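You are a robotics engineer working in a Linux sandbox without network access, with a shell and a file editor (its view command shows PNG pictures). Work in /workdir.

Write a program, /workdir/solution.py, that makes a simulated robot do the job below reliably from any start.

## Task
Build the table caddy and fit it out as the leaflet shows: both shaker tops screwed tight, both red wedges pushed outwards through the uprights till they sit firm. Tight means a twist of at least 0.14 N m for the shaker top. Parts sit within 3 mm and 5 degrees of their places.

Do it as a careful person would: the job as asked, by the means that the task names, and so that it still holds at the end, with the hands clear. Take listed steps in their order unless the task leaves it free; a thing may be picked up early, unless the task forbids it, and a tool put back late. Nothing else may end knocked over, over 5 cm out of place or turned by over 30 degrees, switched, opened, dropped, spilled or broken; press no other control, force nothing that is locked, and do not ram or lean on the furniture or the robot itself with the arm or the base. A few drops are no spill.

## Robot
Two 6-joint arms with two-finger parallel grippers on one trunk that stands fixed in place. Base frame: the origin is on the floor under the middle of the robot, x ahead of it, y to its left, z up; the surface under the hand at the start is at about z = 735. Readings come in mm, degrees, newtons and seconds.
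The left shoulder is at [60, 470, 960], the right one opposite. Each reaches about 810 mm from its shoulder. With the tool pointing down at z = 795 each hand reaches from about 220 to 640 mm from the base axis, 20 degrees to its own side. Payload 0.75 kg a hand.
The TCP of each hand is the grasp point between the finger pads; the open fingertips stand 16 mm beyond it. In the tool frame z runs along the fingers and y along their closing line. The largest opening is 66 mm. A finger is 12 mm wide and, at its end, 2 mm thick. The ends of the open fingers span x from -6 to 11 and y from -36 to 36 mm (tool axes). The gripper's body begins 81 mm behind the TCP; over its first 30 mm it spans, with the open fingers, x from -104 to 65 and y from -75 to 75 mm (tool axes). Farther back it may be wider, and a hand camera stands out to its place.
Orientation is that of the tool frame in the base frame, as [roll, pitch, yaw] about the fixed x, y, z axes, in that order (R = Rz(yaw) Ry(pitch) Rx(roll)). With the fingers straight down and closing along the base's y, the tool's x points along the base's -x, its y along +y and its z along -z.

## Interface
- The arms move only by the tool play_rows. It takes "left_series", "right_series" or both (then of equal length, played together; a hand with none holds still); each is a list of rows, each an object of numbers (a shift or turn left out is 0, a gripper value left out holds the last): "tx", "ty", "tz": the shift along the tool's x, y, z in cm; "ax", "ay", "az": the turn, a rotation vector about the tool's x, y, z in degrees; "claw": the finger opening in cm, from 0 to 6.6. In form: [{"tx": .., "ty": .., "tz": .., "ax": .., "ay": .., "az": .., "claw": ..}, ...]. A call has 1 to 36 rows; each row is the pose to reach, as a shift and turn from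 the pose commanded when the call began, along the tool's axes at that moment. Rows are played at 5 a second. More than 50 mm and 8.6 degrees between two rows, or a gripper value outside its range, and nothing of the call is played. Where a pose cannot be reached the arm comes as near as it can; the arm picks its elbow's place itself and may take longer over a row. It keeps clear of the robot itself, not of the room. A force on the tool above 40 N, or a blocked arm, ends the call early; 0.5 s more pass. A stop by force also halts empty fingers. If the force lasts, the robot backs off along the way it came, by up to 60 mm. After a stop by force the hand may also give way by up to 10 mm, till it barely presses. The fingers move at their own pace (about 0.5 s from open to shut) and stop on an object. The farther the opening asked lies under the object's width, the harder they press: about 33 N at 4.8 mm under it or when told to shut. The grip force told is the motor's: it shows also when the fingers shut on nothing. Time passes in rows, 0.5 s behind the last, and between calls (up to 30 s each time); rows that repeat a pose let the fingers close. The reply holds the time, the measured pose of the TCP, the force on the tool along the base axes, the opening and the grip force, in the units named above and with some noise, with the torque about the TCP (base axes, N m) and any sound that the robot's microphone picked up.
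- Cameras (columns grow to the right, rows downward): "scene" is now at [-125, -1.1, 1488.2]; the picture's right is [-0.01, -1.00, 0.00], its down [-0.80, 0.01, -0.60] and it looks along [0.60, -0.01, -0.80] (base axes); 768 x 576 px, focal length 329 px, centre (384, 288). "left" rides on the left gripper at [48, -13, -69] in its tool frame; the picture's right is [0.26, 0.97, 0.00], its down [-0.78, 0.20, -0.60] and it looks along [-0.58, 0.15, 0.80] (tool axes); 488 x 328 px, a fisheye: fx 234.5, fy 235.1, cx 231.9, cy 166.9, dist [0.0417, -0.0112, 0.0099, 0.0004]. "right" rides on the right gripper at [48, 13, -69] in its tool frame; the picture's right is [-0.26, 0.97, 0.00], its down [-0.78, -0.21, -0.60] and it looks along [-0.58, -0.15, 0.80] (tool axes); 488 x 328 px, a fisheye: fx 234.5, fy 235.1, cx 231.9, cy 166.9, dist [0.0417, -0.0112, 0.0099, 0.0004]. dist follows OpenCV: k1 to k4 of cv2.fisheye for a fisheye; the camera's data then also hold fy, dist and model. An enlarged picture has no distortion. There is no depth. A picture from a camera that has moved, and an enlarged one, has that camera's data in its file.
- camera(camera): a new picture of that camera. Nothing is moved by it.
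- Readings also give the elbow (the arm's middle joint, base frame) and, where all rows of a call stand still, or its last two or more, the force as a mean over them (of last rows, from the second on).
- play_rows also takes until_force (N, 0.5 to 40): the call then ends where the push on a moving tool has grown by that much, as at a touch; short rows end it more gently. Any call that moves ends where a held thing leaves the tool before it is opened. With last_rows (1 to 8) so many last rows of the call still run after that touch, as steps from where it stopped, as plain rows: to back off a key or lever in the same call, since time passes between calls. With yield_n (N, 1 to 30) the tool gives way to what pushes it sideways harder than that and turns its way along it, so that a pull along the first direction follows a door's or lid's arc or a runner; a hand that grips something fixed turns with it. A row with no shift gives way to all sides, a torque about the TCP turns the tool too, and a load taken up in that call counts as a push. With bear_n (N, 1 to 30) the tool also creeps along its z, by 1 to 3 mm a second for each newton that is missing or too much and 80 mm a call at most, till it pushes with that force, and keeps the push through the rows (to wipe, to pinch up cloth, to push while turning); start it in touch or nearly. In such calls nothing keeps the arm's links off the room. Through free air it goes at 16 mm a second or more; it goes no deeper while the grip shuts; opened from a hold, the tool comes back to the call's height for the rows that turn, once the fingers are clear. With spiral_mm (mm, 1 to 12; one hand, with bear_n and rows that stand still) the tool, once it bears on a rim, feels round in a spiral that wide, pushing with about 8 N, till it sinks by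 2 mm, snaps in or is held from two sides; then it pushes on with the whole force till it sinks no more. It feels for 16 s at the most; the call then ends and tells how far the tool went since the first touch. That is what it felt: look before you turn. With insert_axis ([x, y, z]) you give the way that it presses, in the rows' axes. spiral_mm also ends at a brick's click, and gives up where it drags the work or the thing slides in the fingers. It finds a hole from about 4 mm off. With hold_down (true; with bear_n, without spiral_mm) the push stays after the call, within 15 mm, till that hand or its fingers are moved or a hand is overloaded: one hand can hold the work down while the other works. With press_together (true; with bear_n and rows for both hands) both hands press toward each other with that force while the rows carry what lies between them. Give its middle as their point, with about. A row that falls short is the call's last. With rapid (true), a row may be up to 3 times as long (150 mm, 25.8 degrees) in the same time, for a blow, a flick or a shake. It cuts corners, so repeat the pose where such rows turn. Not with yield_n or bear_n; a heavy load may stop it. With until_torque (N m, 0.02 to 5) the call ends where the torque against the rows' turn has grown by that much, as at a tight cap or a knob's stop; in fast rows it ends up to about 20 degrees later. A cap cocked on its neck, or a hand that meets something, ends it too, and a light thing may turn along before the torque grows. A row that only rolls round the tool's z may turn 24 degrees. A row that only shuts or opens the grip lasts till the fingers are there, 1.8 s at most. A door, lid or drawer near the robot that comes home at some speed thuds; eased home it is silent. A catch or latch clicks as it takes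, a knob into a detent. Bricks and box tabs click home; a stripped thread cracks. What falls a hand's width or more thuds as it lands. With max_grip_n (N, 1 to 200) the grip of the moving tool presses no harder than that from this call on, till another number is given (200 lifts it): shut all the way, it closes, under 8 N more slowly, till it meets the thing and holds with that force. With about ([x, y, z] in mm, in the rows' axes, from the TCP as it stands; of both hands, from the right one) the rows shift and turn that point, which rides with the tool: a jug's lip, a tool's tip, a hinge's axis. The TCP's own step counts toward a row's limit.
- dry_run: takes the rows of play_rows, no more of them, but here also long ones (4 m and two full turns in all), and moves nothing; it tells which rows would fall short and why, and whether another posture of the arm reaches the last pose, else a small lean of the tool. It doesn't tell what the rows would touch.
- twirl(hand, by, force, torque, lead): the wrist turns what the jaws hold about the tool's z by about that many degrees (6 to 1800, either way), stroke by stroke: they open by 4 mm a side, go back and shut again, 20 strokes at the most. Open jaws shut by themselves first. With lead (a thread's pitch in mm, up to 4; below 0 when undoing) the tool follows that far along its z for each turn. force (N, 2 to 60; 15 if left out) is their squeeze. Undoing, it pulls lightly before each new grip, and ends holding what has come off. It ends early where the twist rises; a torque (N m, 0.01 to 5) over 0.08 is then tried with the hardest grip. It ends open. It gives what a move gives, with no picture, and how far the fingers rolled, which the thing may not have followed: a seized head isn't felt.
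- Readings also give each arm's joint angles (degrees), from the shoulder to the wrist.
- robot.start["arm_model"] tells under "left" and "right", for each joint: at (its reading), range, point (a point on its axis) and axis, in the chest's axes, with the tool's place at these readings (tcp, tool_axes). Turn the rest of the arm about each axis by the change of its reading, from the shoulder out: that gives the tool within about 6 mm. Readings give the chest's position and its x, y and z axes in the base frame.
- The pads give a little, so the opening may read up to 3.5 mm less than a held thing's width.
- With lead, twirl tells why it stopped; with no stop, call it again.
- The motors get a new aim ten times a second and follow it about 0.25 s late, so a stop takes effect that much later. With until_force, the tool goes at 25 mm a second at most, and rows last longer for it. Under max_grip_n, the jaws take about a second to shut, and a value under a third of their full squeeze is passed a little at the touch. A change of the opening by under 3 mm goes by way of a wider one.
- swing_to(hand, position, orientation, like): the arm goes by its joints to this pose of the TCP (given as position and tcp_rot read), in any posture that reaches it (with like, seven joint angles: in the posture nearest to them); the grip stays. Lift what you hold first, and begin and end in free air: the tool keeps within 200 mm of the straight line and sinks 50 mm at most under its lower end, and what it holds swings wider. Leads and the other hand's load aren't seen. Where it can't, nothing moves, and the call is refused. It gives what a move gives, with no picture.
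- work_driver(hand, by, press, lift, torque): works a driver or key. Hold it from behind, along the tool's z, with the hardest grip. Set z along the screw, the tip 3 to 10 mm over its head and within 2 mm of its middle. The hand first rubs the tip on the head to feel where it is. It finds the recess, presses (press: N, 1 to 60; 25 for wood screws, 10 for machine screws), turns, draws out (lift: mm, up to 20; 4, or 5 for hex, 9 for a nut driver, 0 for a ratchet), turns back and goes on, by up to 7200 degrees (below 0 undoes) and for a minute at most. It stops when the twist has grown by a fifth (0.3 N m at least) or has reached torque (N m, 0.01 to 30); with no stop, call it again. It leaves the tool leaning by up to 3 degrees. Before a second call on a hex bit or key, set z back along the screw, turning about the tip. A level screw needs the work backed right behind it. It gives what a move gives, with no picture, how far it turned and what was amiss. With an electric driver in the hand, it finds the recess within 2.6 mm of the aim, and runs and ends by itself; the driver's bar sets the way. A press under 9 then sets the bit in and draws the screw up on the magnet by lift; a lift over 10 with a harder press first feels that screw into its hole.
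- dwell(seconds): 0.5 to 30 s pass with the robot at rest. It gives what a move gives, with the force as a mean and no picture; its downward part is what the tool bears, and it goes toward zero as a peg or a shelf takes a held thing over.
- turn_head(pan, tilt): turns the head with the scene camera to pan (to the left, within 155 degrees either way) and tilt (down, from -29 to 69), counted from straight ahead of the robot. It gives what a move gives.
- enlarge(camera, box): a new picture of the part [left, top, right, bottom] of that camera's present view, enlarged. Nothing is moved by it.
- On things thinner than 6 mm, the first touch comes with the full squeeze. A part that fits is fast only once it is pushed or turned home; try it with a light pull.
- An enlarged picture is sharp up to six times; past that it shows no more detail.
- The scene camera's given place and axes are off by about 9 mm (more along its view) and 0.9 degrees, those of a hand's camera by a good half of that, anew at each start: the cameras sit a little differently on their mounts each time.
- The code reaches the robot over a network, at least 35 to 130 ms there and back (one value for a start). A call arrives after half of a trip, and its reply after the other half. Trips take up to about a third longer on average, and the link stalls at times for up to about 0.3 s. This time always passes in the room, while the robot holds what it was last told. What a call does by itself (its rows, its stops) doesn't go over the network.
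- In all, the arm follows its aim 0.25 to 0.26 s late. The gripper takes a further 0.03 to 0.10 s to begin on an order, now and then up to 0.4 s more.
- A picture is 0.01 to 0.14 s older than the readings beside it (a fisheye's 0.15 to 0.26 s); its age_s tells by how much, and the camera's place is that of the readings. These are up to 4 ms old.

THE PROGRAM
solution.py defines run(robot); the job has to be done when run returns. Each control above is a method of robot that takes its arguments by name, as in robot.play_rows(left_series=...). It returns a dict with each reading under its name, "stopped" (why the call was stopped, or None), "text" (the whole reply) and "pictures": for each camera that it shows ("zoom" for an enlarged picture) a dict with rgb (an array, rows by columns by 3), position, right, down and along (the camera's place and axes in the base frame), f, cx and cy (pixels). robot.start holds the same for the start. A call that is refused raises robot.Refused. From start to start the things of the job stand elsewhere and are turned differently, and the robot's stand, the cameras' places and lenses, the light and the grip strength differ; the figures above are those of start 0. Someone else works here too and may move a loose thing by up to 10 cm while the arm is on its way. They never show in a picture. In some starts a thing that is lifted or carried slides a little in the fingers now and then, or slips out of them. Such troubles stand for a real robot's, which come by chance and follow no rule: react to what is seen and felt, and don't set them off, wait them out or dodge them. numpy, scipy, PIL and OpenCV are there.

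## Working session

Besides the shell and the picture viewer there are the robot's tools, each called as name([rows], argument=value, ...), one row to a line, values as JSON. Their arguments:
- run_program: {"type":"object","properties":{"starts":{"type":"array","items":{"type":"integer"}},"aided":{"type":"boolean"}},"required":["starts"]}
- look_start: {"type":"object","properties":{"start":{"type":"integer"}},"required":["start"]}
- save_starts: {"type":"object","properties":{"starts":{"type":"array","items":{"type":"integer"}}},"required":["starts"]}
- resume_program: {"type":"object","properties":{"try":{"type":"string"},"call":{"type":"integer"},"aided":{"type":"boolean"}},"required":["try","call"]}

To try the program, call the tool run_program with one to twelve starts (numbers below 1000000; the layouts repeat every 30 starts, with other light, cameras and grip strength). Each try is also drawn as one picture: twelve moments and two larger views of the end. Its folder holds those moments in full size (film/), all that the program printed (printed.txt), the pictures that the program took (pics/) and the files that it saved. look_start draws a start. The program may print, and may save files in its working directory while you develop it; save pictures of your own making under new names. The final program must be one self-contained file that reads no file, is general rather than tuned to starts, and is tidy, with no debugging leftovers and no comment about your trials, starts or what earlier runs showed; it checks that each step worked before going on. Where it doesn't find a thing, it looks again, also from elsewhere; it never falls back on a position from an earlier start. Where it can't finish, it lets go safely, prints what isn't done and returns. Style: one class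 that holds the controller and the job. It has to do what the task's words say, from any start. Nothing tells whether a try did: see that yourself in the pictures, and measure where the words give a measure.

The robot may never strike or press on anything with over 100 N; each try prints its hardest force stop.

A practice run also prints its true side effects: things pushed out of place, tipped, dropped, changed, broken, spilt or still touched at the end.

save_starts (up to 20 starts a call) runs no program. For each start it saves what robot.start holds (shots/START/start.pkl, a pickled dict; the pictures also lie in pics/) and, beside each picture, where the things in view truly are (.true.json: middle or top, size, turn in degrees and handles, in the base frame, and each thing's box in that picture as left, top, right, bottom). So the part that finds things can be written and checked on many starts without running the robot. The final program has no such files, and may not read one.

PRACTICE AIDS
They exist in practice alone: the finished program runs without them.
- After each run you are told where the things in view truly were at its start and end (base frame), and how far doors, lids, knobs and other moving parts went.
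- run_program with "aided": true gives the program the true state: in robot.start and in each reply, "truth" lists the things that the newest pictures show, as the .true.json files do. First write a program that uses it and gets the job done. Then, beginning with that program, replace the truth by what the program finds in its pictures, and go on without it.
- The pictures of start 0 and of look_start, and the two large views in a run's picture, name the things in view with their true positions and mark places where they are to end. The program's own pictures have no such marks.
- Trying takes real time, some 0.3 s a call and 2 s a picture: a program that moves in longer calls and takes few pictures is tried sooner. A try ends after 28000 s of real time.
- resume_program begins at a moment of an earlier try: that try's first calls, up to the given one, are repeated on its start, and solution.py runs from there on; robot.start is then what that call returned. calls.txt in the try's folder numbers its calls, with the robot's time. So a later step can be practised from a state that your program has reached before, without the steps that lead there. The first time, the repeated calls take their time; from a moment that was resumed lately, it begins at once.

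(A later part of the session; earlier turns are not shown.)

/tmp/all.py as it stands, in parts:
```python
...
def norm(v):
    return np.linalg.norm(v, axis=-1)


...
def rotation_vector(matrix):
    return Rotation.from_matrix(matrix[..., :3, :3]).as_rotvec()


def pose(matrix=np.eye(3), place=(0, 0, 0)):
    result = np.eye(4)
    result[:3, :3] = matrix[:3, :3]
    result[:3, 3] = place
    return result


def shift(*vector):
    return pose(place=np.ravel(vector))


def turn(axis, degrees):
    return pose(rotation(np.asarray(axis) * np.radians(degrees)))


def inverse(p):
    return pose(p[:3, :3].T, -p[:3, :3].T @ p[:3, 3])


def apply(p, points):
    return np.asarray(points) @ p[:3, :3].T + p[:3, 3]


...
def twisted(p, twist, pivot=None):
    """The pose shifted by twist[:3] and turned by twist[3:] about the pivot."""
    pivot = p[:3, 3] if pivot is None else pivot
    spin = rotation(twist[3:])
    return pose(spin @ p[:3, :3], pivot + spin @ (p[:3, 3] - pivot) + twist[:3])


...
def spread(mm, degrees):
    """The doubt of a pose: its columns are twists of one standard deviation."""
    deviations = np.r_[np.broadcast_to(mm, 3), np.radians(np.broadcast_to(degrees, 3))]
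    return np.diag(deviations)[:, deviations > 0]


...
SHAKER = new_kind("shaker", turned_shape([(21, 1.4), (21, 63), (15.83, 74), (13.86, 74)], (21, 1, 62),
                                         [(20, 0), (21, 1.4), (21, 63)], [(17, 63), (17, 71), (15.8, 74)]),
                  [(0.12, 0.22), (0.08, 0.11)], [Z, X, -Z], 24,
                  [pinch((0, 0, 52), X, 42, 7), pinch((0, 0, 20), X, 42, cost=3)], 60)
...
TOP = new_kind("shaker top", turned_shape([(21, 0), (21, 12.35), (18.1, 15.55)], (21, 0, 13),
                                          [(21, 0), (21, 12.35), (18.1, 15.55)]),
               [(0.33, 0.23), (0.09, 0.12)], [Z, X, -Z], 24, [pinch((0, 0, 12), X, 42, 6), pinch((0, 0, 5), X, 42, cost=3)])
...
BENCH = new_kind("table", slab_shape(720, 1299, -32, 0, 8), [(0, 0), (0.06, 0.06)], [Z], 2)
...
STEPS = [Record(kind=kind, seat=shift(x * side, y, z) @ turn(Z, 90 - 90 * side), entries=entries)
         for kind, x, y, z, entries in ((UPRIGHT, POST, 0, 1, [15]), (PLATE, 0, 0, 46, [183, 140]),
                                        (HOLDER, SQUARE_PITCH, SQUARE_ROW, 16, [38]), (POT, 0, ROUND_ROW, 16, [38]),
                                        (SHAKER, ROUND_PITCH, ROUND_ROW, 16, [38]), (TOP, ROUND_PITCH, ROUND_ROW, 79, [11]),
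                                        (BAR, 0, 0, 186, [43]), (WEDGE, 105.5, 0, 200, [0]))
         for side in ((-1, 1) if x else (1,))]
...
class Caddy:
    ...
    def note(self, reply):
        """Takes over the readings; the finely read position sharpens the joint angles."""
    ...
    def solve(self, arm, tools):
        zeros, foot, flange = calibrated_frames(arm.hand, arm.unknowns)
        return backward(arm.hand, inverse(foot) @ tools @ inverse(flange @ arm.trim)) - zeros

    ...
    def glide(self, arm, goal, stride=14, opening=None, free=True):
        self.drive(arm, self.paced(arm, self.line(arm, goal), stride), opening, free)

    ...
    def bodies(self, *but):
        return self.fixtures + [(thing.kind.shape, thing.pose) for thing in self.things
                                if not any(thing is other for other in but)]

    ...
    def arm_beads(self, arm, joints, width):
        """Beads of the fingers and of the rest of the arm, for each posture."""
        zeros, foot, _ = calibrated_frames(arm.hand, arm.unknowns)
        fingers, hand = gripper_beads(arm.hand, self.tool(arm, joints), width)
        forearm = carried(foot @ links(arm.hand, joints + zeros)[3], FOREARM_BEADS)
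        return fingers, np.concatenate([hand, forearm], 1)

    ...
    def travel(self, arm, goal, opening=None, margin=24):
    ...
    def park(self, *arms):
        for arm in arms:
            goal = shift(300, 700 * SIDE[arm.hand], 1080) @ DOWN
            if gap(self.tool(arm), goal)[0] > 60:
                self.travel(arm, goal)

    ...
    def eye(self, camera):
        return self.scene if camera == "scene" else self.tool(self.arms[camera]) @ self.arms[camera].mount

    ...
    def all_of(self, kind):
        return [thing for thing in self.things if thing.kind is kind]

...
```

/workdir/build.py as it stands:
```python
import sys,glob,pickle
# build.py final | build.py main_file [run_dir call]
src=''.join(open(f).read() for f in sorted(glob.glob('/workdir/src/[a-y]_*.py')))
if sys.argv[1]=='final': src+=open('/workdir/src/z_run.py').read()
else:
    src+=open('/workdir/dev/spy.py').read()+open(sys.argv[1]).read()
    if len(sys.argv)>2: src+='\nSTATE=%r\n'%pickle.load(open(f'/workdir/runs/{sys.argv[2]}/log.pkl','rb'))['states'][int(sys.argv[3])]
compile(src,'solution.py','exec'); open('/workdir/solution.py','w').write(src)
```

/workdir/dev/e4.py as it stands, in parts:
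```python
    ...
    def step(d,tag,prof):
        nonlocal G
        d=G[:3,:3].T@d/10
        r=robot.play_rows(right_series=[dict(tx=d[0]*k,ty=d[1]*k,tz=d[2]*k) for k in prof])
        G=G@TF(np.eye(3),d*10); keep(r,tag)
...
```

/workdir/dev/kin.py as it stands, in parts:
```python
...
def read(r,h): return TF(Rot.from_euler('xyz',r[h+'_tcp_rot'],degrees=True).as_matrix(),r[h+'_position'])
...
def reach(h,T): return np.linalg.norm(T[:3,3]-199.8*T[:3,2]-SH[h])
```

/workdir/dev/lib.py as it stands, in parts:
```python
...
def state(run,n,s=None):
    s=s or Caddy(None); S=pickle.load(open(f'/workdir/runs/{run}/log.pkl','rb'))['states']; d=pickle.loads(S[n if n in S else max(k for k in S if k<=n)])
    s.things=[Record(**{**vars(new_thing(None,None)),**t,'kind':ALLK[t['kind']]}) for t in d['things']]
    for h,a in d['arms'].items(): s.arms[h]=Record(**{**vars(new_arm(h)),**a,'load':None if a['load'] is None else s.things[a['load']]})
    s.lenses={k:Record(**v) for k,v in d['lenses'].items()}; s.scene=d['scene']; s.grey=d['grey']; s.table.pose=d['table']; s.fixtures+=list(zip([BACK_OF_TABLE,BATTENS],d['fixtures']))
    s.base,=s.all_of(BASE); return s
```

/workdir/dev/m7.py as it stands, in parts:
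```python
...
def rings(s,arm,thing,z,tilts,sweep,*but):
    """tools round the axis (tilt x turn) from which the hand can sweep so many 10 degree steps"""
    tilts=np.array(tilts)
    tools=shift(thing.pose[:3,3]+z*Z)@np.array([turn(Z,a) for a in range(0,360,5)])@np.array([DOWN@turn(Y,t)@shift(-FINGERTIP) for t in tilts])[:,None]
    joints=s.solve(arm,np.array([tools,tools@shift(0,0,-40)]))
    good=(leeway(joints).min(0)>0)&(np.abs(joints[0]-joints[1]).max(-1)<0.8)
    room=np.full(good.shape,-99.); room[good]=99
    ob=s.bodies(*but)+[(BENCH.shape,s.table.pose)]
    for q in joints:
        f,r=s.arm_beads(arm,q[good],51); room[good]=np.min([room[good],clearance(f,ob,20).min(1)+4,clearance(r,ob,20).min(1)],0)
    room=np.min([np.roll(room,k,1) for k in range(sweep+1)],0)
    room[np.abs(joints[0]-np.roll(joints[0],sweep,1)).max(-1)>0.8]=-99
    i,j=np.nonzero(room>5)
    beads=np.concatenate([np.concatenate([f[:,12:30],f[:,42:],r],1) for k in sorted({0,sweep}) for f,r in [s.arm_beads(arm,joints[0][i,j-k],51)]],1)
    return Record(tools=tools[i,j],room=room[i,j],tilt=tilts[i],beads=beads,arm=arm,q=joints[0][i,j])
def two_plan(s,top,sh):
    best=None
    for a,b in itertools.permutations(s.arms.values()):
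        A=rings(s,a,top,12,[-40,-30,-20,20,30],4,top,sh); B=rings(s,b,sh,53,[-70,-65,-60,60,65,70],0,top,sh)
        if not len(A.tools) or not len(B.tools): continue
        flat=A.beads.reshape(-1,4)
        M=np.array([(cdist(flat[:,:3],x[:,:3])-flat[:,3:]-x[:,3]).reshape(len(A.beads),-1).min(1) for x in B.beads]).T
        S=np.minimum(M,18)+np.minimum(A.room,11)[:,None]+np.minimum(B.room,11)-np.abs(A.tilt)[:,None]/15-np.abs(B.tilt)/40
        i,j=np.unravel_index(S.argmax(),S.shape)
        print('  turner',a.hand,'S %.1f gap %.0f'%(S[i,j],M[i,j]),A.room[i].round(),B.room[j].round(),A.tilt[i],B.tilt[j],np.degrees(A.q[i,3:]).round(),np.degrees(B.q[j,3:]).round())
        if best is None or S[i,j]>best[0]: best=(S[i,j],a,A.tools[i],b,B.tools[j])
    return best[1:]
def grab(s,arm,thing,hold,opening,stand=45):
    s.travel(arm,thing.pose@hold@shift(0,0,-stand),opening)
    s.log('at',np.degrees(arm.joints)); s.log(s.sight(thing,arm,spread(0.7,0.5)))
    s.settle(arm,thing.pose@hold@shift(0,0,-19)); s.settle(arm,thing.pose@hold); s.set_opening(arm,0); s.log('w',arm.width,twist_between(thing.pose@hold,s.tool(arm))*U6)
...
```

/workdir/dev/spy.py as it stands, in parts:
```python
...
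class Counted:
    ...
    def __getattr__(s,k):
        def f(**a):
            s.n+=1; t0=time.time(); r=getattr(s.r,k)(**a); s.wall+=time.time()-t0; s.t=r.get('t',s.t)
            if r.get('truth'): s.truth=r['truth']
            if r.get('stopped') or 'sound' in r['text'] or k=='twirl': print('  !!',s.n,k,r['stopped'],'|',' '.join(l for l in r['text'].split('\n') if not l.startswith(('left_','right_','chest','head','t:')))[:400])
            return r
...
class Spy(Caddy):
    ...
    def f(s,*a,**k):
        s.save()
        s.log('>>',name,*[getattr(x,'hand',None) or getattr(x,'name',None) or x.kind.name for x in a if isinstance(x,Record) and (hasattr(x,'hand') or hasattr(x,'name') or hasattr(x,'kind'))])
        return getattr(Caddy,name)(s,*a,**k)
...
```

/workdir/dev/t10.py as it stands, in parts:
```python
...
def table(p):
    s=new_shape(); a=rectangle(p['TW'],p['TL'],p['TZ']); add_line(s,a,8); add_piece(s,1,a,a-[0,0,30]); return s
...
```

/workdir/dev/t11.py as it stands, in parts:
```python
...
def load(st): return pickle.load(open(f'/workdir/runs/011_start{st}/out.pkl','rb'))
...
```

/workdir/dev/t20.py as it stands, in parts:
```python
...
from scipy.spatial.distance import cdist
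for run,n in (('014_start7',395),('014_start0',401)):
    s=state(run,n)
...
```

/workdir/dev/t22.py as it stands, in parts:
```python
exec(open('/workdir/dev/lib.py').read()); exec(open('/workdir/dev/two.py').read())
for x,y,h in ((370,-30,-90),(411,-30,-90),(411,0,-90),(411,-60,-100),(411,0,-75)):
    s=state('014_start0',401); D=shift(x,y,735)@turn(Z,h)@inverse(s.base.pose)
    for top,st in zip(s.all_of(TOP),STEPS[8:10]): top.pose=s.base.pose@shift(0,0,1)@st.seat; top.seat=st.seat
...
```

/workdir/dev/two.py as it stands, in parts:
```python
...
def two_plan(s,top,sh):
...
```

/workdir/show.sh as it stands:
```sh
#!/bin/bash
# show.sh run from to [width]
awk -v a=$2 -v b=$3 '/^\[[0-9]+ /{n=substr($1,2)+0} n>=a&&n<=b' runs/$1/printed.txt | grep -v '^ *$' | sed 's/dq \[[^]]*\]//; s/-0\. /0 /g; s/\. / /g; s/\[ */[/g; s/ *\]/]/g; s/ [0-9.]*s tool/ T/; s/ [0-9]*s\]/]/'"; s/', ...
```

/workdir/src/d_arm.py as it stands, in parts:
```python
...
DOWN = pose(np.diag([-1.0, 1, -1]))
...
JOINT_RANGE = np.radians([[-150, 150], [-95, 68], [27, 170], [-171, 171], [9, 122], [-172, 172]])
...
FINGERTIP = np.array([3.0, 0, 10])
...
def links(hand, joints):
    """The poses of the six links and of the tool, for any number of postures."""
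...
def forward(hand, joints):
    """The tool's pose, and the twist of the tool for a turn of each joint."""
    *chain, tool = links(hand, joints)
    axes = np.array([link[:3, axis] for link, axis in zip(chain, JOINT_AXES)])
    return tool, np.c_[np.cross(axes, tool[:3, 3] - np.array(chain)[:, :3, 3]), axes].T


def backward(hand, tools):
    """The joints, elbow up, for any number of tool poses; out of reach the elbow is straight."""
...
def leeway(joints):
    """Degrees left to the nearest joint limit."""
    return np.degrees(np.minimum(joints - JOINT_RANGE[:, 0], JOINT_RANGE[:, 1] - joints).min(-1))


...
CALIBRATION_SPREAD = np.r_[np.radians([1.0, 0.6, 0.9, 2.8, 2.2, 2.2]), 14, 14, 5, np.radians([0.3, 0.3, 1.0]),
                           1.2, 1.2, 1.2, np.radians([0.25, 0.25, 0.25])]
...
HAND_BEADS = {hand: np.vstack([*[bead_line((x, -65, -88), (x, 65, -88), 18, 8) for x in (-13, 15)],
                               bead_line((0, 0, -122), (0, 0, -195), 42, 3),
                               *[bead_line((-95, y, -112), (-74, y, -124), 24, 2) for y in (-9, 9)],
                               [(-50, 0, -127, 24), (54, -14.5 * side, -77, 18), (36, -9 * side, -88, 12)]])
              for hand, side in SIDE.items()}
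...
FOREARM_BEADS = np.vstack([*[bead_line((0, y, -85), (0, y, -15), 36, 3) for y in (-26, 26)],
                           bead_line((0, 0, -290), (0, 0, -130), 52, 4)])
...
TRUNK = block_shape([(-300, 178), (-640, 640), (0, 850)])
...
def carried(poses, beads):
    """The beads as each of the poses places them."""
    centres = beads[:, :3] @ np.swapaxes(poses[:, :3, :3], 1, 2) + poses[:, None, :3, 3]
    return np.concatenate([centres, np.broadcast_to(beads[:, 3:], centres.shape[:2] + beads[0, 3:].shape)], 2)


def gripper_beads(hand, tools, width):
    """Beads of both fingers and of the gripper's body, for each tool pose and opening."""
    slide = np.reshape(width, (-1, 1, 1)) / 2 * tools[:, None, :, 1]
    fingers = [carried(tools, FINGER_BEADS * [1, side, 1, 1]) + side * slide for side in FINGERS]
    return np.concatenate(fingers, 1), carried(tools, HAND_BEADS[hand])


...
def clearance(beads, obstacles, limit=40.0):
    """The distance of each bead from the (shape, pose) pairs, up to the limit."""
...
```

```bash
cd /workdir && ./show.sh 018_start7 0 400 190 | grep -v SEEN | sed 's/contact err//; s/TRUTH base.*z16.0 y-149 t0 |//; s/ Tz [-0-9.]*//' | head -120; ls runs/018_start7/pics | tail -8
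```

```text
[2]  shaker [64 -55.] z16.0 y-85 t0 | top [64 -55.] z80.0 y175 t0
 turner left S 28.2 gap 17 6.0 8.0 -30 60 [-30 54 60.] [163 44 3.]
[4] drive r 34 err [2.5 -2.3 3.7 0.5 -1.7 0.7] F [-1.3, -2.9, 2.4] T [0.14, -0.08, 0.08] Tz0 -0.063 w 51.2
[4] at [51.3 18.89 150.39 160.43 46.18 1.42]
[6] measure [sr] m0.96 n252 s2.9 T [0.3 -0.9 -0.4 -0.1 0.2 0] | shaker m0.91 n52 [0.2 0.4 1.1 0 0.1 0]
[6] True
[7] drive r 6 err [-3.3 -8.7 4.9 0.5 -0.5 0.3] F [-1.6, -2.3, 2.1] T [0.19, -0.08, -0.01] Tz0 0.002 w 51.2
[8] drive r 2 err [-3.3 -8.6 4.9 0.5 -0.6 0.4] F [-1.5, -2.2, 2.7] T [0.16, -0.07, -0.02] Tz0 0.006 w 51.2
[9] drive r 2 err [-3.2 -8.5 4.9 0.5 -0.6 0.4] F [-2.0, -1.6, 2.5] T [0.14, -0.07, 0.0] Tz0 -0.011 w 51.2
[10] drive r 2 err [-3.1 -8.5 4.9 0.5 -0.6 0.4] F [-0.7, -1.2, 2.3] T [0.17, -0.07, 0.01] Tz0 -0.008 w 51.2
[11] drive r 2 err [-3.1 -8.3 4.9 0.5 -0.6 0.4] F [-2.2, -1.0, 1.8] T [0.14, -0.07, -0.03] Tz0 0.006 w 51.2
[12] drive r 6 err [-9.9 -23.1 14.4 0.5 -0.6 0.4] F [-1.3, -0.9, 2.8] T [0.14, -0.03, -0.01] Tz0 0.025 w 51.2
[13] drive r 6 err [-13.1 -27 10.9 -0.4 0 0.6] F [1.6, 2.3, -5.9] T [0.18, -0.08, -0.03] Tz0 0.010 w 51.2
[14] drive r 6 err [-13.1 -27.1 10.8 -0.4 0 0.6] F [0.7, 1.9, -4.4] T [0.08, 0.0, -0.06] Tz0 0.058 w 51.2
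[15] drive r 6 err [-13.3 -27.3 10.8 -0.4 0 0.6] F [1.2, 1.9, -3.7] T [0.04, -0.01, -0.04] Tz0 0.027 w 51.2
[16] drive r 6 err [-13.3 -27.4 10.8 -0.4 0 0.6] F [1.6, 1.2, -3.8] T [0.08, -0.02, -0.03] Tz0 0.026 w 51.2
[17] w 0.0 [-13.97 -28.38 10.33 -0.42 0.28 0.49]
[18]  shaker [64 -55.] z16.0 y-85 t0 | top [64 -55.] z80.0 y175 t0
[19] drive l 32 err [1.1 -1.8 4 -0.1 -0.4 0] F [1.1, 0.1, 2.7] T [0.16, 0.03, -0.11] Tz0 0.051 w 51.0
[19] at [-56.97 43.33 62.57 -29.59 57.19 60.2]
[21] measure [sl] m0.95 n327 s2.7 T [0.6 -0.3 -0.6 0.1 0.1 0.1] | shaker top m0.93 n206 [-0.1 0.6 0.7 0.1 0.1 0]
[21] True
[22] drive l 5 err [0.2 0.8 2.6 -0.5 -0.3 0] F [-1.6, 4.4, 1.8] T [0.15, 0.05, -0.13] Tz0 0.060 w 51.0
[23] drive l 2 err [0 -0.2 0.1 0 0.2 0.1] F [-4.5, 8.1, 0.2] T [-0.16, -0.05, 0.09] Tz0 -0.023 w 51.0
[24] drive l 5 err [1.1 1 0.8 0.3 0.4 -0.1] F [-4.0, 7.4, 1.6] T [0.09, 0.15, -0.08] Tz0 -0.021 w 51.0
[25] drive l 2 err [2.1 0.4 -1.5 0 0.1 0.4] F [4.4, -7.5, -2.3] T [0.09, 0.07, -0.08] Tz0 0.018 w 51.0
[26] drive l 2 err [-0.1 1 -3.1 0.2 0.2 0.3] F [3.0, -4.7, -4.0] T [-0.11, -0.1, 0.04] Tz0 0.034 w 51.0
[27] drive l 2 err [-0.5 -0.2 -0.7 0.1 0.1 0.1] F [0.9, -0.2, -3.2] T [-0.14, -0.03, 0.11] Tz0 -0.054 w 51.0
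[28] w 40.8 [-0.14 -0.61 0.11 0.03 -0.02 0.11]
[29]  shaker [65 -55.] z16.0 y-85 t0 | top [65 -55.] z81.0 y175 t0
[30] drive l 1  [-0.1 0.3 -0.4 -0.1 0 0] F [-5.3, 7.9, 0.2] T [-0.04, -0.14, 0.09] Tz0 -0.000 w 40.8
[30] other [0.0, -0.01, 0.0] [-0.9, -0.5, -1.4]
[31]  shaker [64 -55.] z16.0 y-87 t0 | top [64 -55.] z80.0 y173 t0
[32] drive l 1  [-0.4 -0.3 -0.3 -0.4 -0.1 0] F [-4.8, 7.5, 0.8] T [-0.04, -0.16, 0.07] Tz0 0.027 w 40.8
[32] other [-0.02, 0.01, -0.02] [0.5, 0.0, -1.3]
[33]  shaker [65 -55.] z16.0 y-89 t0 | top [65 -55.] z80.0 y171 t0
[34] drive l 1  [-1 -0.4 -0.3 -0.2 -0.2 0.2] F [-5.4, 7.5, 1.6] T [-0.13, -0.13, 0.08] Tz0 0.023 w 40.8
[34] other [0.01, -0.01, 0.0] [0.2, -0.1, -1.2]
[35]  shaker [65 -56.] z16.0 y-91 t0 | top [65 -56.] z80.0 y169 t0
[36] drive l 1  [-1.1 -0.4 -0.3 -0.4 -0.2 0.2] F [-6.4, 8.2, 1.5] T [-0.06, -0.14, 0.09] Tz0 0.005 w 40.8
[36] other [-0.03, -0.03, -0.01] [-0.7, -0.9, -1.7]
[37]  shaker [65 -56.] z16.0 y-93 t0 | top [65 -56.] z80.0 y167 t1
[38] drive l 1  [-1.3 -0.9 -0.4 -0.2 -0.2 0.2] F [-5.2, 7.7, 2.1] T [-0.11, -0.13, 0.1] Tz0 0.004 w 40.8
[38] other [0.01, 0.0, -0.03] [-0.3, -0.5, -0.8]
[39]  shaker [65 -56.] z16.0 y-95 t0 | top [65 -56.] z80.0 y165 t0
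[40] drive l 1  [-1.1 0.1 -0.5 -0.4 -0.2 0.2] F [-5.7, 7.4, 0.8] T [-0.07, -0.14, 0.06] Tz0 0.033 w 40.8
[40] other [0.0, 0.03, -0.02] [-0.7, 0.9, -2.2]
[41]  shaker [65 -56.] z16.0 y-97 t1 | top [64 -56.] z80.0 y163 t1
[42] drive l 1  [-0.2 0.3 -0.3 -0.1 -0.1 0.3] F [-5.7, 8.2, 0.3] T [-0.2, 0.0, 0.14] Tz0 -0.061 w 40.8
[42] other [-0.01, -0.03, 0.01] [-0.5, 0.1, -1.8]
[43]  shaker [64 -55.] z16.0 y-99 t0 | top [64 -55.] z80.0 y161 t0
[44] drive l 1  [0.1 -0.9 -0.1 -0.2 0 0.3] F [-6.9, 9.5, 0.5] T [-0.14, -0.09, 0.13] Tz0 -0.027 w 40.8
[44] other [-0.01, -0.02, 0.0] [0.2, 0.8, -1.4]
[45]  shaker [65 -55.] z16.0 y-101 t0 | top [65 -55.] z80.0 y159 t0
[46] drive l 1  [-0.3 -1.2 -0.1 -0.4 0.1 0.2] F [-6.0, 9.9, 1.4] T [-0.07, -0.16, 0.06] Tz0 0.042 w 40.8
[46] other [-0.02, -0.01, 0.05] [-0.1, -0.5, -0.9]
[47]  shaker [66 -55.] z16.0 y-103 t0 | top [66 -55.] z80.0 y157 t0
[48] drive l 1  [-0.7 -0.6 -0.2 -0.1 0.2 0.1] F [-5.6, 9.3, 0.4] T [-0.1, -0.08, 0.13] Tz0 -0.042 w 40.8
[48] other [-0.01, 0.0, 0.0] [0.5, 0.8, -0.9]
[49]  shaker [65 -56.] z16.0 y-105 t0 | top [65 -56.] z80.0 y155 t0
[50] drive l 1  [-0.5 -0.2 -0.1 0 -0.1 0.1] F [-6.3, 9.2, -0.1] T [-0.17, -0.03, 0.13] Tz0 -0.038 w 40.8
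[50] other [0.0, 0.01, -0.06] [0.0, 0.0, -0.2]
[51]  shaker [65 -55.] z16.0 y-107 t0 | top [65 -55.] z80.0 y153 t0
[52] drive l 1  [-0.6 -0.3 -0.1 -0.2 -0.2 0] F [-6.1, 10.2, 0.2] T [-0.09, -0.15, 0.13] Tz0 -0.017 w 40.8
[52] other [-0.02, -0.01, -0.03] [0.9, -0.3, -0.2]
[53]  shaker [65 -55.] z16.0 y-109 t0 | top [65 -56.] z80.0 y151 t0
[54] drive l 1  [-0.3 -0.2 -0.3 -0.3 0 -0.3] F [1.8, -3.1, 1.0] T [0.17, 0.05, -0.09] Tz0 -0.009 w 40.8
[54] other [0.02, 0.0, -0.01] [-0.2, 0.7, -1.3]
[55]  shaker [65 -55.] z16.0 y-111 t0 | top [65 -55.] z80.0 y149 t0
[56] drive l 1  [-0.6 -0.3 -0.3 -0.2 0.2 0.4] F [-4.4, 4.6, 1.1] T [-0.04, 0.08, 0.05] Tz0 -0.056 w 40.8
[56] other [0.01, 0.0, -0.04] [-0.9, 0.6, -1.6]
[57]  shaker [65 -56.] z16.0 y-113 t0 | top [65 -56.] z80.0 y147 t0
[60]  shaker [65 -56.] z16.0 y-113 t0 | top [65 -56.] z80.0 y147 t0
[60] wall 54 robot 53
746_scene.json
746_scene.png
748_scene.json
748_scene.png
749_zoom.json
749_zoom.png
751_scene.json
751_scene.png
```

View /workdir/runs/018_start7/pics/751_scene.png

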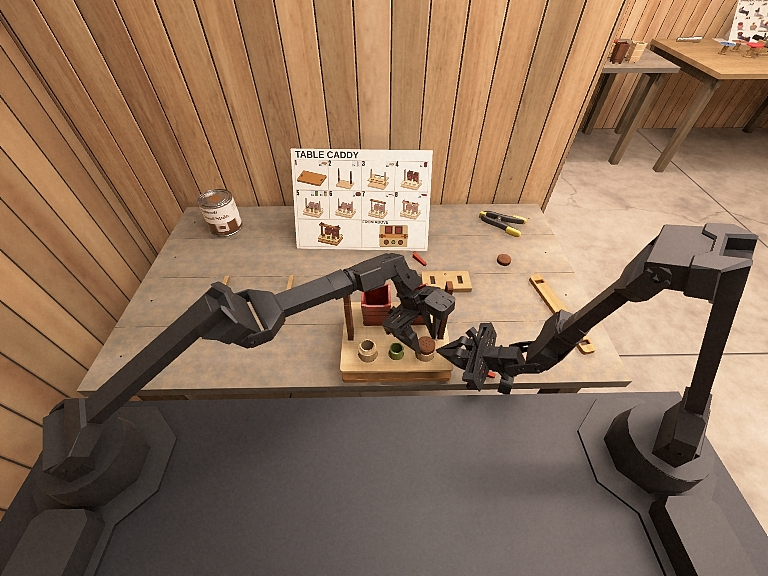

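```bash
cd /workdir && cat dev/two.py > dev/m8.py && cat >> dev/m8.py <<'E'
def rows_to(arm,poses):
    return [dict(zip(("tx", "ty", "tz", "ax", "ay", "az"),[*(step[:3, 3] / 10).tolist(), *np.degrees(rotation_vector(step)).tolist()])) for step in inverse(arm.command) @ np.array(poses)]
def brief(r): return ' '.join(l for l in r['text'].split('\n') if not l.startswith(('left_','right_','chest','head','t:')))
def main(s):
    s.note(s.robot.dwell(seconds=0.5))
    top=min(s.all_of(TOP),key=lambda t:t.pose[0,3])
    sh=min(s.all_of(SHAKER),key=lambda t:norm(t.pose[:3,3]-top.pose[:3,3]))
    sh.pose=shift(*sh.pose[:2,3],s.base.pose[2,3]+16.5); top.pose=shift(0,0,64)@sh.pose
    s.park(*s.arms.values())
    a,ta,b,tb=two_plan(s,top,sh)
    s.travel(b,tb@shift(0,0,-45),51); print(brief(s.reply))
    for d in ((0,0,0),(20,0,0),(40,0,0),(60,0,0),(0,0,20),(0,0,40)):
        goal=forward(b.hand,s.solve(b,shift(d)@tb))[0]
        r=s.robot.dry_run(**{b.hand+'_series':rows_to(b,[goal])}); print(d,goal[:3,3],{k:v for k,v in r.items() if k!='text'}.keys(),r['text'])
    s.glide(b,tb); print(brief(s.reply)); print(s.reply.keys())
E
python3 build.py dev/m8.py 017_start7 60
```

```text
(no output)
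```

resume_program(try="017_start7", call=635)

```text
start 7: the program ran to its end; ended at 994 s after 10 calls; force stops 0; side effects: none; picture: runs/019_start7/film.png
truly, at the start (base frame, mm): caddy base middle [481.0, 50.0, 743.0], turned -18.0 degrees; pierced plate middle [515.0, 350.0, 755.0], turned -90.0 degrees; handle bar middle [272.0, 33.0, 742.0], turned 88.0 degrees; dark upright middle [570.0, -160.0, 852.0], turned -90.0 degrees; red wedge middle [276.0, -250.0, 743.0], turned -110.0 degrees; lacquered holder middle [338.0, 280.0, 794.0], turned -117.0 degrees; spice shaker middle [553.0, -357.0, 772.0], turned -28.0 degrees; dark upright middle [570.0, -240.0, 852.0], turned -90.0 degrees; red wedge middle [667.0, -132.0, 743.0], turned -141.0 degrees; lacquered holder middle [335.0, 495.0, 794.0], turned 110.0 degrees; spice shaker middle [421.0, -235.0, 772.0], turned 14.0 degrees; toothpick pot middle [427.0, -298.0, 766.0], turned 33.0 degrees; shaker top middle [661.0, -395.0, 743.0], turned -10.0 degrees; shaker top middle [416.0, -390.0, 743.0], turned -16.0 degrees
truly, at the end (base frame, mm): caddy base middle [358.0, -43.0, 743.0], turned -90.0 degrees; pierced plate middle [359.0, -42.0, 785.0], turned -90.0 degrees; handle bar middle [457.0, -496.0, 742.0], turned 13.0 degrees; dark upright middle [359.0, 66.0, 850.0], turned -90.0 degrees; red wedge middle [276.0, -250.0, 743.0], turned -110.0 degrees; lacquered holder middle [416.0, -89.0, 810.0], turned -90.0 degrees; spice shaker middle [304.0, 24.0, 788.0], turned 121.0 degrees; dark upright middle [358.0, -150.0, 850.0], turned -90.0 degrees; red wedge middle [667.0, -132.0, 743.0], turned -141.0 degrees; lacquered holder middle [417.0, 4.0, 810.0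], turned 180.0 degrees; spice shaker middle [303.0, -107.0, 788.0], turned -175.0 degrees; toothpick pot middle [303.0, -42.0, 782.0], turned 106.0 degrees; shaker top middle [661.0, -395.0, 743.0], turned -10.0 degrees; shaker top middle [303.0, -107.0, 823.0], turned 85.0 degrees
```

```bash
cd /workdir && grep -v '^ *$' runs/019_start7/printed.txt | cut -c1-700
```

```text
  turner left S 28.2 gap 17 6.0 8.0 -30 60 [-30.  54.  60.] [163.  44.   3.]
right hand out of reach, approached as far as the arm can: row 34 (row 34: the arm would meet the robot's body; short by 4.0 mm and 1.0 degrees) right joints allow a turn about the tool's z of: [0.0, 0.0]
(0, 0, 0) [ 267.08 -115.17  792.9 ] dict_keys(['stopped', 'right hand would fall short', 'pictures']) right hand would fall short: row 1 (row 1: the arm would meet the robot's body; short by 28.0 mm and 1.0 degrees; no clear posture reaches the last pose from here; it does with the tool turned by [3.0, 8.0, 12.0] degrees about the base axes)
(20, 0, 0) [ 287.51 -115.38  792.77] dict_keys(['stopped', 'right hand would fall short', 'pictures']) right hand would fall short: row 1 (row 1: the arm would meet the robot's body; short by 34.0 mm and 0.0 degrees; another posture of the arm reaches the last pose)
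(40, 0, 0) [ 308.04 -115.63  792.63] dict_keys(['stopped', 'every row is in reach', 'pictures']) every row is in reach
(60, 0, 0) [ 328.66 -115.92  792.48] dict_keys(['stopped', 'every row is in reach', 'pictures']) every row is in reach
(0, 0, 20) [ 267.89 -115.44  812.62] dict_keys(['stopped', 'every row is in reach', 'pictures']) every row is in reach
(0, 0, 40) [ 268.86 -115.75  832.35] dict_keys(['stopped', 'every row is in reach', 'pictures']) every row is in reach
right hand out of reach, approached as far as the arm can: row 3 (row 3: the arm would meet the robot's body; short by 3.0 mm and 0.0 degrees) right joints allow a turn about the tool's z of: [0.0, 0.0]
dict_keys(['stopped', 'text', 't', 'left_position', 'left_tcp_rot', 'left_ft_force', 'left_ft_torque', 'left_gripper_width', 'left_grasp_force', 'left_joint angles', 'left_elbow', 'right_position', 'right_tcp_rot', 'right_ft_force', 'right_ft_torque', 'right_gripper_width', 'right_grasp_force', 'right_joint angles', 'right_elbow', 'right hand out of reach, approached as far as the arm can', "right joints allow a turn about the tool's z of", 'chest position', 'chest axes', 'head pan, tilt', 'pictures'])
[10 994s] wall 7 robot 7
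```

```bash
cd /workdir && sed -i '/^def main/,$d' dev/m8.py && cat >> dev/m8.py <<'E'
def main(s):
    s.note(s.robot.dwell(seconds=0.5))
    top=min(s.all_of(TOP),key=lambda t:t.pose[0,3])
    sh=min(s.all_of(SHAKER),key=lambda t:norm(t.pose[:3,3]-top.pose[:3,3]))
    sh.pose=shift(*sh.pose[:2,3],s.base.pose[2,3]+16.5); top.pose=shift(0,0,64)@sh.pose
    s.park(*s.arms.values())
    a,ta,b,tb=two_plan(s,top,sh); rng=s.random; out=[]; out2=[]
    up=shift(40,0,220)
    s.travel(b,up@tb,42); print(brief(s.reply))
    for k in range(150):
        goal=twisted(shift(-30,0,0)@tb,rng.standard_normal(6)@spread([40,30,30],10))
        if leeway(backward(b.hand,goal))<3: continue
        r=s.robot.dry_run(**{b.hand+'_series':rows_to(b,[shift(0,0,150)@goal,goal])}); out2.append((goal,r['text']))
    s.travel(a,up@ta@shift(0,0,-110),42); print(brief(s.reply))
    B=forward(b.hand,b.joints)[0]; A=B@inverse(tb)@ta
    for k in range(300):
        goal=twisted(A,rng.standard_normal(6)@spread(22,10))
        r=s.robot.dry_run(**{a.hand+'_series':rows_to(a,[shift(0,60,60)@goal,goal])}); out.append((goal,r['text']))
    pickle.dump(dict(B=B,qb=b.joints,out=out,out2=out2),open('probe.pkl','wb'))
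E
python3 build.py dev/m8.py 017_start7 60
```

```text
(no output)
```

resume_program(try="017_start7", call=635)

```text
start 7: the program ran to its end; ended at 1017 s after 401 calls; force stops 0; side effects: none; picture: runs/020_start7/film.png
truly, at the start (base frame, mm): caddy base middle [481.0, 50.0, 743.0], turned -18.0 degrees; pierced plate middle [515.0, 350.0, 755.0], turned -90.0 degrees; handle bar middle [272.0, 33.0, 742.0], turned 88.0 degrees; dark upright middle [570.0, -160.0, 852.0], turned -90.0 degrees; red wedge middle [276.0, -250.0, 743.0], turned -110.0 degrees; lacquered holder middle [338.0, 280.0, 794.0], turned -117.0 degrees; spice shaker middle [553.0, -357.0, 772.0], turned -28.0 degrees; dark upright middle [570.0, -240.0, 852.0], turned -90.0 degrees; red wedge middle [667.0, -132.0, 743.0], turned -141.0 degrees; lacquered holder middle [335.0, 495.0, 794.0], turned 110.0 degrees; spice shaker middle [421.0, -235.0, 772.0], turned 14.0 degrees; toothpick pot middle [427.0, -298.0, 766.0], turned 33.0 degrees; shaker top middle [661.0, -395.0, 743.0], turned -10.0 degrees; shaker top middle [416.0, -390.0, 743.0], turned -16.0 degrees
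truly, at the end (base frame, mm): caddy base middle [358.0, -43.0, 743.0], turned -90.0 degrees; pierced plate middle [359.0, -42.0, 785.0], turned -90.0 degrees; handle bar middle [457.0, -496.0, 742.0], turned 13.0 degrees; dark upright middle [359.0, 66.0, 850.0], turned -90.0 degrees; red wedge middle [276.0, -250.0, 743.0], turned -110.0 degrees; lacquered holder middle [416.0, -89.0, 810.0], turned -90.0 degrees; spice shaker middle [304.0, 24.0, 788.0], turned 121.0 degrees; dark upright middle [358.0, -150.0, 850.0], turned -90.0 degrees; red wedge middle [667.0, -132.0, 743.0], turned -141.0 degrees; lacquered holder middle [417.0, 4.0, 810.0], turned 180.0 degrees; spice shaker middle [303.0, -107.0, 788.0], turned -175.0 degrees; toothpick pot middle [303.0, -42.0, 782.0], turned 106.0 degrees; shaker top middle [661.0, -395.0, 743.0], turned -10.0 degrees; shaker top middle [303.0, -107.0, 823.0], turned 85.0 degrees
```

```bash
cd /workdir && cat > dev/t23.py <<'E'
exec(open('/workdir/dev/lib.py').read())
import re,collections
from scipy.spatial.distance import cdist
d=pickle.load(open('runs/020_start7/probe.pkl','rb'))
for k in ('out','out2'): print(collections.Counter(re.sub(r'[-\d.]+','#',t)[:110] for _,t in d[k]).most_common(6))
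def beads(h,q,w=42):
    ch=links(h,q[None]); f,r=gripper_beads(h,ch[-1],w); return f[0],r[0],carried(ch[3],FOREARM_BEADS)[0]
B=beads('right',d['qb']); R=[]
for g,t in d['out']:
    A=beads('left',backward('left',g))
    if 'every row' in t or 'meet' in t: R.append([('every row' in t)]+[(cdist(a[:,:3],b[:,:3])-a[:,3:]-b[:,3]).min() for a in A[:2] for b in B[:2]])
R=np.array(R); m=R[:,1:].min(1)
for lo in range(-25,45,5):
    k=(m>=lo)&(m<lo+5); print(lo,k.sum(),'ok',R[k,0].sum(), [ '%d/%d'%((R[k,0]*(R[k,1:].argmin(1)==j)).sum(),(R[k,1:].argmin(1)==j).sum()) for j in range(4)])
R=[]
for g,t in d['out2']:
    A=beads('right',backward('right',g))
    if 'every row' in t or 'meet' in t: R.append([('every row' in t)]+[clearance(a,[(TRUNK,np.eye(4))],99).min() for a in A])
R=np.array(R); m=R[:,1:].min(1)
for lo in range(-25,45,5):
    k=(m>=lo)&(m<lo+5); print(lo,k.sum(),'ok',R[k,0].sum(), [ '%d/%d'%((R[k,0]*(R[k,1:].argmin(1)==j)).sum(),(R[k,1:].argmin(1)==j).sum()) for j in range(3)])
exec(open('/workdir/dev/two.py').read())
for run,n in (('014_start7',395),('014_start0',401),('012_start0',400),('012_start7',400)):
    try: s=state(run,n)
    except Exception: continue
    s0=state('014_start0',401)
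    for top,st in zip(s0.all_of(TOP),STEPS[8:10]):
        top.pose=s0.base.pose@shift(0,0,1)@st.seat
        sh=min(s0.all_of(SHAKER),key=lambda t:norm(t.pose[:3,3]-top.pose[:3,3]))
        a,ta,b,tb=two_plan(s0,top,sh)
        print(run,[(x.hand,(forward(x.hand,s.solve(s.arms[x.hand],t))[0][:3,3]-t[:3,3]).round(),(apply(forward(x.hand,s.solve(s.arms[x.hand],t))[0],[0,0,-85])-apply(t,[0,0,-85])).round()) for x,t in ((a,ta),(b,tb))])
E
export OMP_NUM_THREADS=1; python3 dev/t23.py | grep -v turner
```

```text
[('every row is in reach', 144), ('left hand would fall short: row #, # (row #: the arm is stretched; short by # mm and # degrees; no clear postu', 117), ('left hand would fall short: row # (row #: the arm is stretched; short by # mm and # degrees; no clear posture ', 37), ('left hand would fall short: row # (row #: the arm is stretched; short by # mm and # degrees; another posture o', 2)]
[('every row is in reach', 44), ("right hand would fall short: row # (row #: the arm would meet the robot's body; short by # mm and # degrees; n", 22), ("right hand would fall short: row #, # (row #: the arm can't take that pose from this posture; short by # mm an", 16), ('right hand would fall short: row #, # (row #: joint # at its end (# is at the shoulder); short by # mm and # d', 14), ("right hand would fall short: row # (row #: the arm can't take that pose from this posture; short by # mm and #", 1)]
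-25 0 ok 0.0 ['0/0', '0/0', '0/0', '0/0']
-20 0 ok 0.0 ['0/0', '0/0', '0/0', '0/0']
-15 4 ok 4.0 ['3/3', '1/1', '0/0', '0/0']
-10 11 ok 11.0 ['11/11', '0/0', '0/0', '0/0']
-5 14 ok 14.0 ['13/13', '1/1', '0/0', '0/0']
0 19 ok 19.0 ['18/18', '0/0', '0/0', '1/1']
5 23 ok 23.0 ['23/23', '0/0', '0/0', '0/0']
10 16 ok 16.0 ['16/16', '0/0', '0/0', '0/0']
15 20 ok 20.0 ['20/20', '0/0', '0/0', '0/0']
20 10 ok 10.0 ['10/10', '0/0', '0/0', '0/0']
25 7 ok 7.0 ['7/7', '0/0', '0/0', '0/0']
30 4 ok 4.0 ['4/4', '0/0', '0/0', '0/0']
35 10 ok 10.0 ['9/9', '0/0', '0/0', '1/1']
40 2 ok 2.0 ['2/2', '0/0', '0/0', '0/0']
-25 5 ok 0.0 ['0/0', '0/4', '0/1']
-20 4 ok 1.0 ['0/0', '1/3', '0/1']
-15 3 ok 0.0 ['0/0', '0/3', '0/0']
-10 1 ok 0.0 ['0/0', '0/1', '0/0']
-5 5 ok 5.0 ['0/0', '5/5', '0/0']
0 0 ok 0.0 ['0/0', '0/0', '0/0']
5 1 ok 1.0 ['0/0', '0/0', '1/1']
10 2 ok 2.0 ['0/0', '1/1', '1/1']
15 4 ok 4.0 ['0/0', '3/3', '1/1']
20 6 ok 6.0 ['0/0', '6/6', '0/0']
25 5 ok 5.0 ['0/0', '3/3', '2/2']
30 5 ok 5.0 ['0/0', '5/5', '0/0']
35 2 ok 2.0 ['0/0', '2/2', '0/0']
40 5 ok 5.0 ['0/0', '4/4', '1/1']
014_start7 [('right', array([-16.,  -9.,  -6.]), array([-23.,  -8.,  -5.])), ('left', array([12., -7.,  8.]), array([ 9., -6.,  6.]))]
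014_start7 [('left', array([-4., -9.,  5.]), array([ 0., -8.,  4.])), ('right', array([-45.,  -9., -14.]), array([-39.,  -9.,  -8.]))]
014_start0 [('right', array([-3.,  1.,  1.]), array([-2., -0.,  1.])), ('left', array([ 4., 12., -1.]), array([-1.,  9.,  1.]))]
014_start0 [('left', array([-1., -3., 13.]), array([-1.,  3.,  9.])), ('right', array([-0.,  1.,  2.]), array([-0.,  1.,  2.]))]
```

```bash
cd /workdir && cat >> src/d_arm.py <<'E'
def trunk_room(hand, joints):
    """How much nearer to its trunk the robot, going by its own readings, would let the arm come."""
    chain = links(hand, joints)
    beads = np.concatenate([carried(chain[-1], HAND_BEADS[hand]), carried(chain[3], FOREARM_BEADS)], 1)
    return clearance(beads, [(TRUNK, np.eye(4))], 60).min(1) + 5


E
python3 - <<'E'
p='/workdir/dev/two.py'; s=open(p).read()
s=s.replace("clearance(r,ob,20).min(1)],0)","clearance(r,ob,20).min(1),trunk_room(arm.hand,q[good])+3],0)").replace("[-70,-65,-60,60,65,70]","[-70,-65,-60,-55,50,55,60,65,70]")
open(p,'w').write(s)
m=open('/workdir/dev/m7.py').read(); open('/workdir/dev/m7.py','w').write(s+m[m.index('def grab'):])
p='/workdir/dev/spy.py'; s=open(p).read()
s=s.replace("or k=='twirl'","or 'out of reach' in r['text']")
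open(p,'w').write(s)
E
python3 build.py dev/m7.py 017_start7 60; tail -12 src/d_arm.py
```

```text
            distances = solid_distance(shape.solids, along[:, near].T + shape.centre) - flat[3, near]
            free[near] = np.minimum(free[near], distances)
    return free.reshape(beads.shape[:-1])


def trunk_room(hand, joints):
    """How much nearer to its trunk the robot, going by its own readings, would let the arm come."""
    chain = links(hand, joints)
    beads = np.concatenate([carried(chain[-1], HAND_BEADS[hand]), carried(chain[3], FOREARM_BEADS)], 1)
    return clearance(beads, [(TRUNK, np.eye(4))], 60).min(1) + 5
```

resume_program(try="017_start7", call=635, aided=true)

```text
start 7: the program ran to its end; ended at 985 s after 3 calls; force stops 0; side effects: none; picture: runs/021_start7/film.png
truly, at the start (base frame, mm): caddy base middle [481.0, 50.0, 743.0], turned -18.0 degrees; pierced plate middle [515.0, 350.0, 755.0], turned -90.0 degrees; handle bar middle [272.0, 33.0, 742.0], turned 88.0 degrees; dark upright middle [570.0, -160.0, 852.0], turned -90.0 degrees; red wedge middle [276.0, -250.0, 743.0], turned -110.0 degrees; lacquered holder middle [338.0, 280.0, 794.0], turned -117.0 degrees; spice shaker middle [553.0, -357.0, 772.0], turned -28.0 degrees; dark upright middle [570.0, -240.0, 852.0], turned -90.0 degrees; red wedge middle [667.0, -132.0, 743.0], turned -141.0 degrees; lacquered holder middle [335.0, 495.0, 794.0], turned 110.0 degrees; spice shaker middle [421.0, -235.0, 772.0], turned 14.0 degrees; toothpick pot middle [427.0, -298.0, 766.0], turned 33.0 degrees; shaker top middle [661.0, -395.0, 743.0], turned -10.0 degrees; shaker top middle [416.0, -390.0, 743.0], turned -16.0 degrees
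truly, at the end (base frame, mm): caddy base middle [358.0, -43.0, 743.0], turned -90.0 degrees; pierced plate middle [359.0, -42.0, 785.0], turned -90.0 degrees; handle bar middle [457.0, -496.0, 742.0], turned 13.0 degrees; dark upright middle [359.0, 66.0, 850.0], turned -90.0 degrees; red wedge middle [276.0, -250.0, 743.0], turned -110.0 degrees; lacquered holder middle [416.0, -89.0, 810.0], turned -90.0 degrees; spice shaker middle [304.0, 24.0, 788.0], turned 121.0 degrees; dark upright middle [358.0, -150.0, 850.0], turned -90.0 degrees; red wedge middle [667.0, -132.0, 743.0], turned -141.0 degrees; lacquered holder middle [417.0, 4.0, 810.0], turned 180.0 degrees; spice shaker middle [303.0, -107.0, 788.0], turned -175.0 degrees; toothpick pot middle [303.0, -42.0, 782.0], turned 106.0 degrees; shaker top middle [661.0, -395.0, 743.0], turned -10.0 degrees; shaker top middle [303.0, -107.0, 823.0], turned 85.0 degrees
```

```bash
cd /workdir; grep -v '^ *$' runs/021_start7/printed.txt | cut -c1-200 | tail -8
```

```text
  File "solution.py", line 1814, in main
    a,ta,b,tb=two_plan(s,top,sh); ha=inverse(top.pose)@ta
              ~~~~~~~~^^^^^^^^^^
  File "solution.py", line 1803, in two_plan
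    return best[1:]
           ~~~~^^^^
TypeError: 'NoneType' object is not subscriptable
[3 985s] wall 4 robot 4
```

```bash
cd /workdir && cat > dev/t24.py <<'E'
exec(open('/workdir/dev/lib.py').read()); exec(open('/workdir/dev/two.py').read())
s7=state('014_start7',395)
for a in s7.arms.values(): print(np.degrees((a.unknowns*CALIBRATION_SPREAD)[:6]),(a.unknowns*CALIBRATION_SPREAD)[6:9])
for x,y,h in ((366,-30,-90),(420,-30,-90)):
    s=state('014_start0',401); s.arms=s7.arms; s.table=s7.table; D=shift(x,y,735)@turn(Z,h)@inverse(s.base.pose)
    for top,st in zip(s.all_of(TOP),STEPS[8:10]): top.pose=s.base.pose@shift(0,0,1)@st.seat; top.seat=st.seat
    s.things=[t for t in s.things if t.seat is not None or t is s.base]
    for t in s.things: t.pose=D@t.pose
    top=s.all_of(TOP)[1]; sh=min(s.all_of(SHAKER),key=lambda t:norm(t.pose[:3,3]-top.pose[:3,3])); arm=s.arms['right']
    print('    ',' '.join('%3d'%a for a in range(0,130,5)))
    for tilt in (-75,-70,-65,-60,-55,-50,45,50,55,60,65,70,75):
        tools=np.array([shift(sh.pose[:3,3]+53*Z)@turn(Z,270-a+180*(tilt<0))@DOWN@turn(Y,tilt)@shift(-FINGERTIP) for a in range(0,130,5)])
        q=s.solve(arm,tools); f,r=s.arm_beads(arm,q,51); ob=s.bodies(top,sh)[1:]+[(BENCH.shape,s.table.pose)]
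        F=clearance(f,ob).min(1); R=clearance(r,ob).min(1); T=trunk_room('right',q); L=np.minimum(q-JOINT_RANGE[:,0],JOINT_RANGE[:,1]-q)
        print('%4d'%tilt,' '.join('  f' if F[i]<1 else '  h' if R[i]<5 else '  T' if T[i]<2 else ' j%d'%(L[i].argmin()+1) if L[i].min()<0 else '  +' for i in range(len(q))))
E
export OMP_NUM_THREADS=1; python3 dev/t24.py
```

```text
[ 0.09 -0.   -0.38  3.14 -1.58 -0.38] [-7.05  7.13  0.19]
[-0.2  -0.34 -0.35  4.07  3.74 -0.18] [30.44  5.71 -0.82]
       0   5  10  15  20  25  30  35  40  45  50  55  60  65  70  75  80  85  90  95 100 105 110 115 120 125
 -75   f   f   f   f   T   h   h   T   T   T   T   T   T   T   T   T   T   T   T   T   T   T   f   f   f   f
 -70   f   f   f   f   T   T   T   T   T   T   T   T   T   T   T   T   T   T   T   T   T   T   T   f   f   f
 -65   f   f   f   f   T   T   T   T   T   T   T   T   T   T   T   T   T   T   T   T   T   T   T   f   f   f
 -60   f   f   f   f   f   T   T   T   T   T   T   T   T   T   T   T   T   T   T   T   T   T   T   f   f   f
 -55   f   f   f   f   f   T   T   T   T   T   T   T   T   T   T   T   T   T   T   T   T   T   T   f   f   f
 -50   f   f   f   f   f   T   T   T   T   T   T   T   T   T   T   T   T   T   T   T   T   T   T   T   f   f
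  45   f   f   f   f   f   f   T   T   T   T   T   T   T   T   T   T   T   T   T   T   T   T   T   T   f   f
  50   f   f   f   f   f   f   T   T   T   T   T   T   T   T   T   T   T   T   T   T   T   T   T   f   f   f
  55   f   f   f   f   f   T   T   T   T   T   T   T   T   T   T   T   T   T   T   T   T   T   T   f   f   f
  60   f   f   f   f   f   T   T   T   T   T   T   T   T   T   T   T   T   T   T   T   T   T   T   f   f   f
  65   f   f   f   f   T   T   T   T   T   T   T   T   T   T   T   T   T   T   T   T   T   T   T   f   f   f
  70   f   f   f   f   h   h   h   T   T   T   T   T   T   T   T   T   T   T   T   T   T   T   T   f   f   f
  75   f   f   f   f   h   h   h   T   T   T   T   T   T   T   T   T   T   T   T   T   T   T   T   f   f   f
       0   5  10  15  20  25  30  35  40  45  50  55  60  65  70  75  80  85  90  95 100 105 110 115 120 125
 -75   f   f   f   f  j6   h   h   T   T   T   T   T   T   T   T   T   T   T   T   T   T   T   f   f   f   f
 -70   f   f   f   f  j6  j6  j6  j6  j6   T   T   T   T   T   T   T   T   T   T   T   T   T   T   f   f   f
 -65   f   f   f   f   +  j6  j6  j6  j4  j6  j6   T   T   T   T   T   T   T   T   T   T   T   T   f   f   f
 -60   f   f   f   f   f  j6  j6  j6  j4  j6   +   +   +   +   +   +   T   T   T   T   +   +   +   f   f   f
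 -55   f   f   f   f   f   +  j6  j6  j4   +   +   +   +   +   +   +   +   +   +   +   +   +   +   f   f   f
 -50   f   f   f   f   f   +   +  j6  j4   +   +   +   +   +   +   +   +   +   +   +   +   +   +   +   f   f
  45   f   f   f   f   f   f   +   +   +   +   +   T   T   T   T   T   T   T   T   T   T   T   T   T   f   f
  50   f   f   f   f   f   f   +  j4  j4   +   +   T   T   T   T   T   T   T   T   T   T   T   T   f   f   f
  55   f   f   f   f   f   +   +  j4  j4   +   +   T   T   T   T   T   T   T   T   T   T   T   T   f   f   f
  60   f   f   f   f   f   +   +  j4  j4   +   +   T   T   T   T   T   T   T   T   T   T   T   T   f   f   f
  65   f   f   f   f   +   +   +  j4  j4   +   +   T   T   T   T   T   T   T   T   T   T   T   T   f   f   f
  70   f   f   f   f   h   h   h   h   h   h   h   h   T   T   T   T   T   T   T   T   T   T   T   f   f   f
  75   f   f   f   f   h   h   h   h   h   h   h   h   h   h   T   T   T   T   T   T   T   T   h   f   f   f
```

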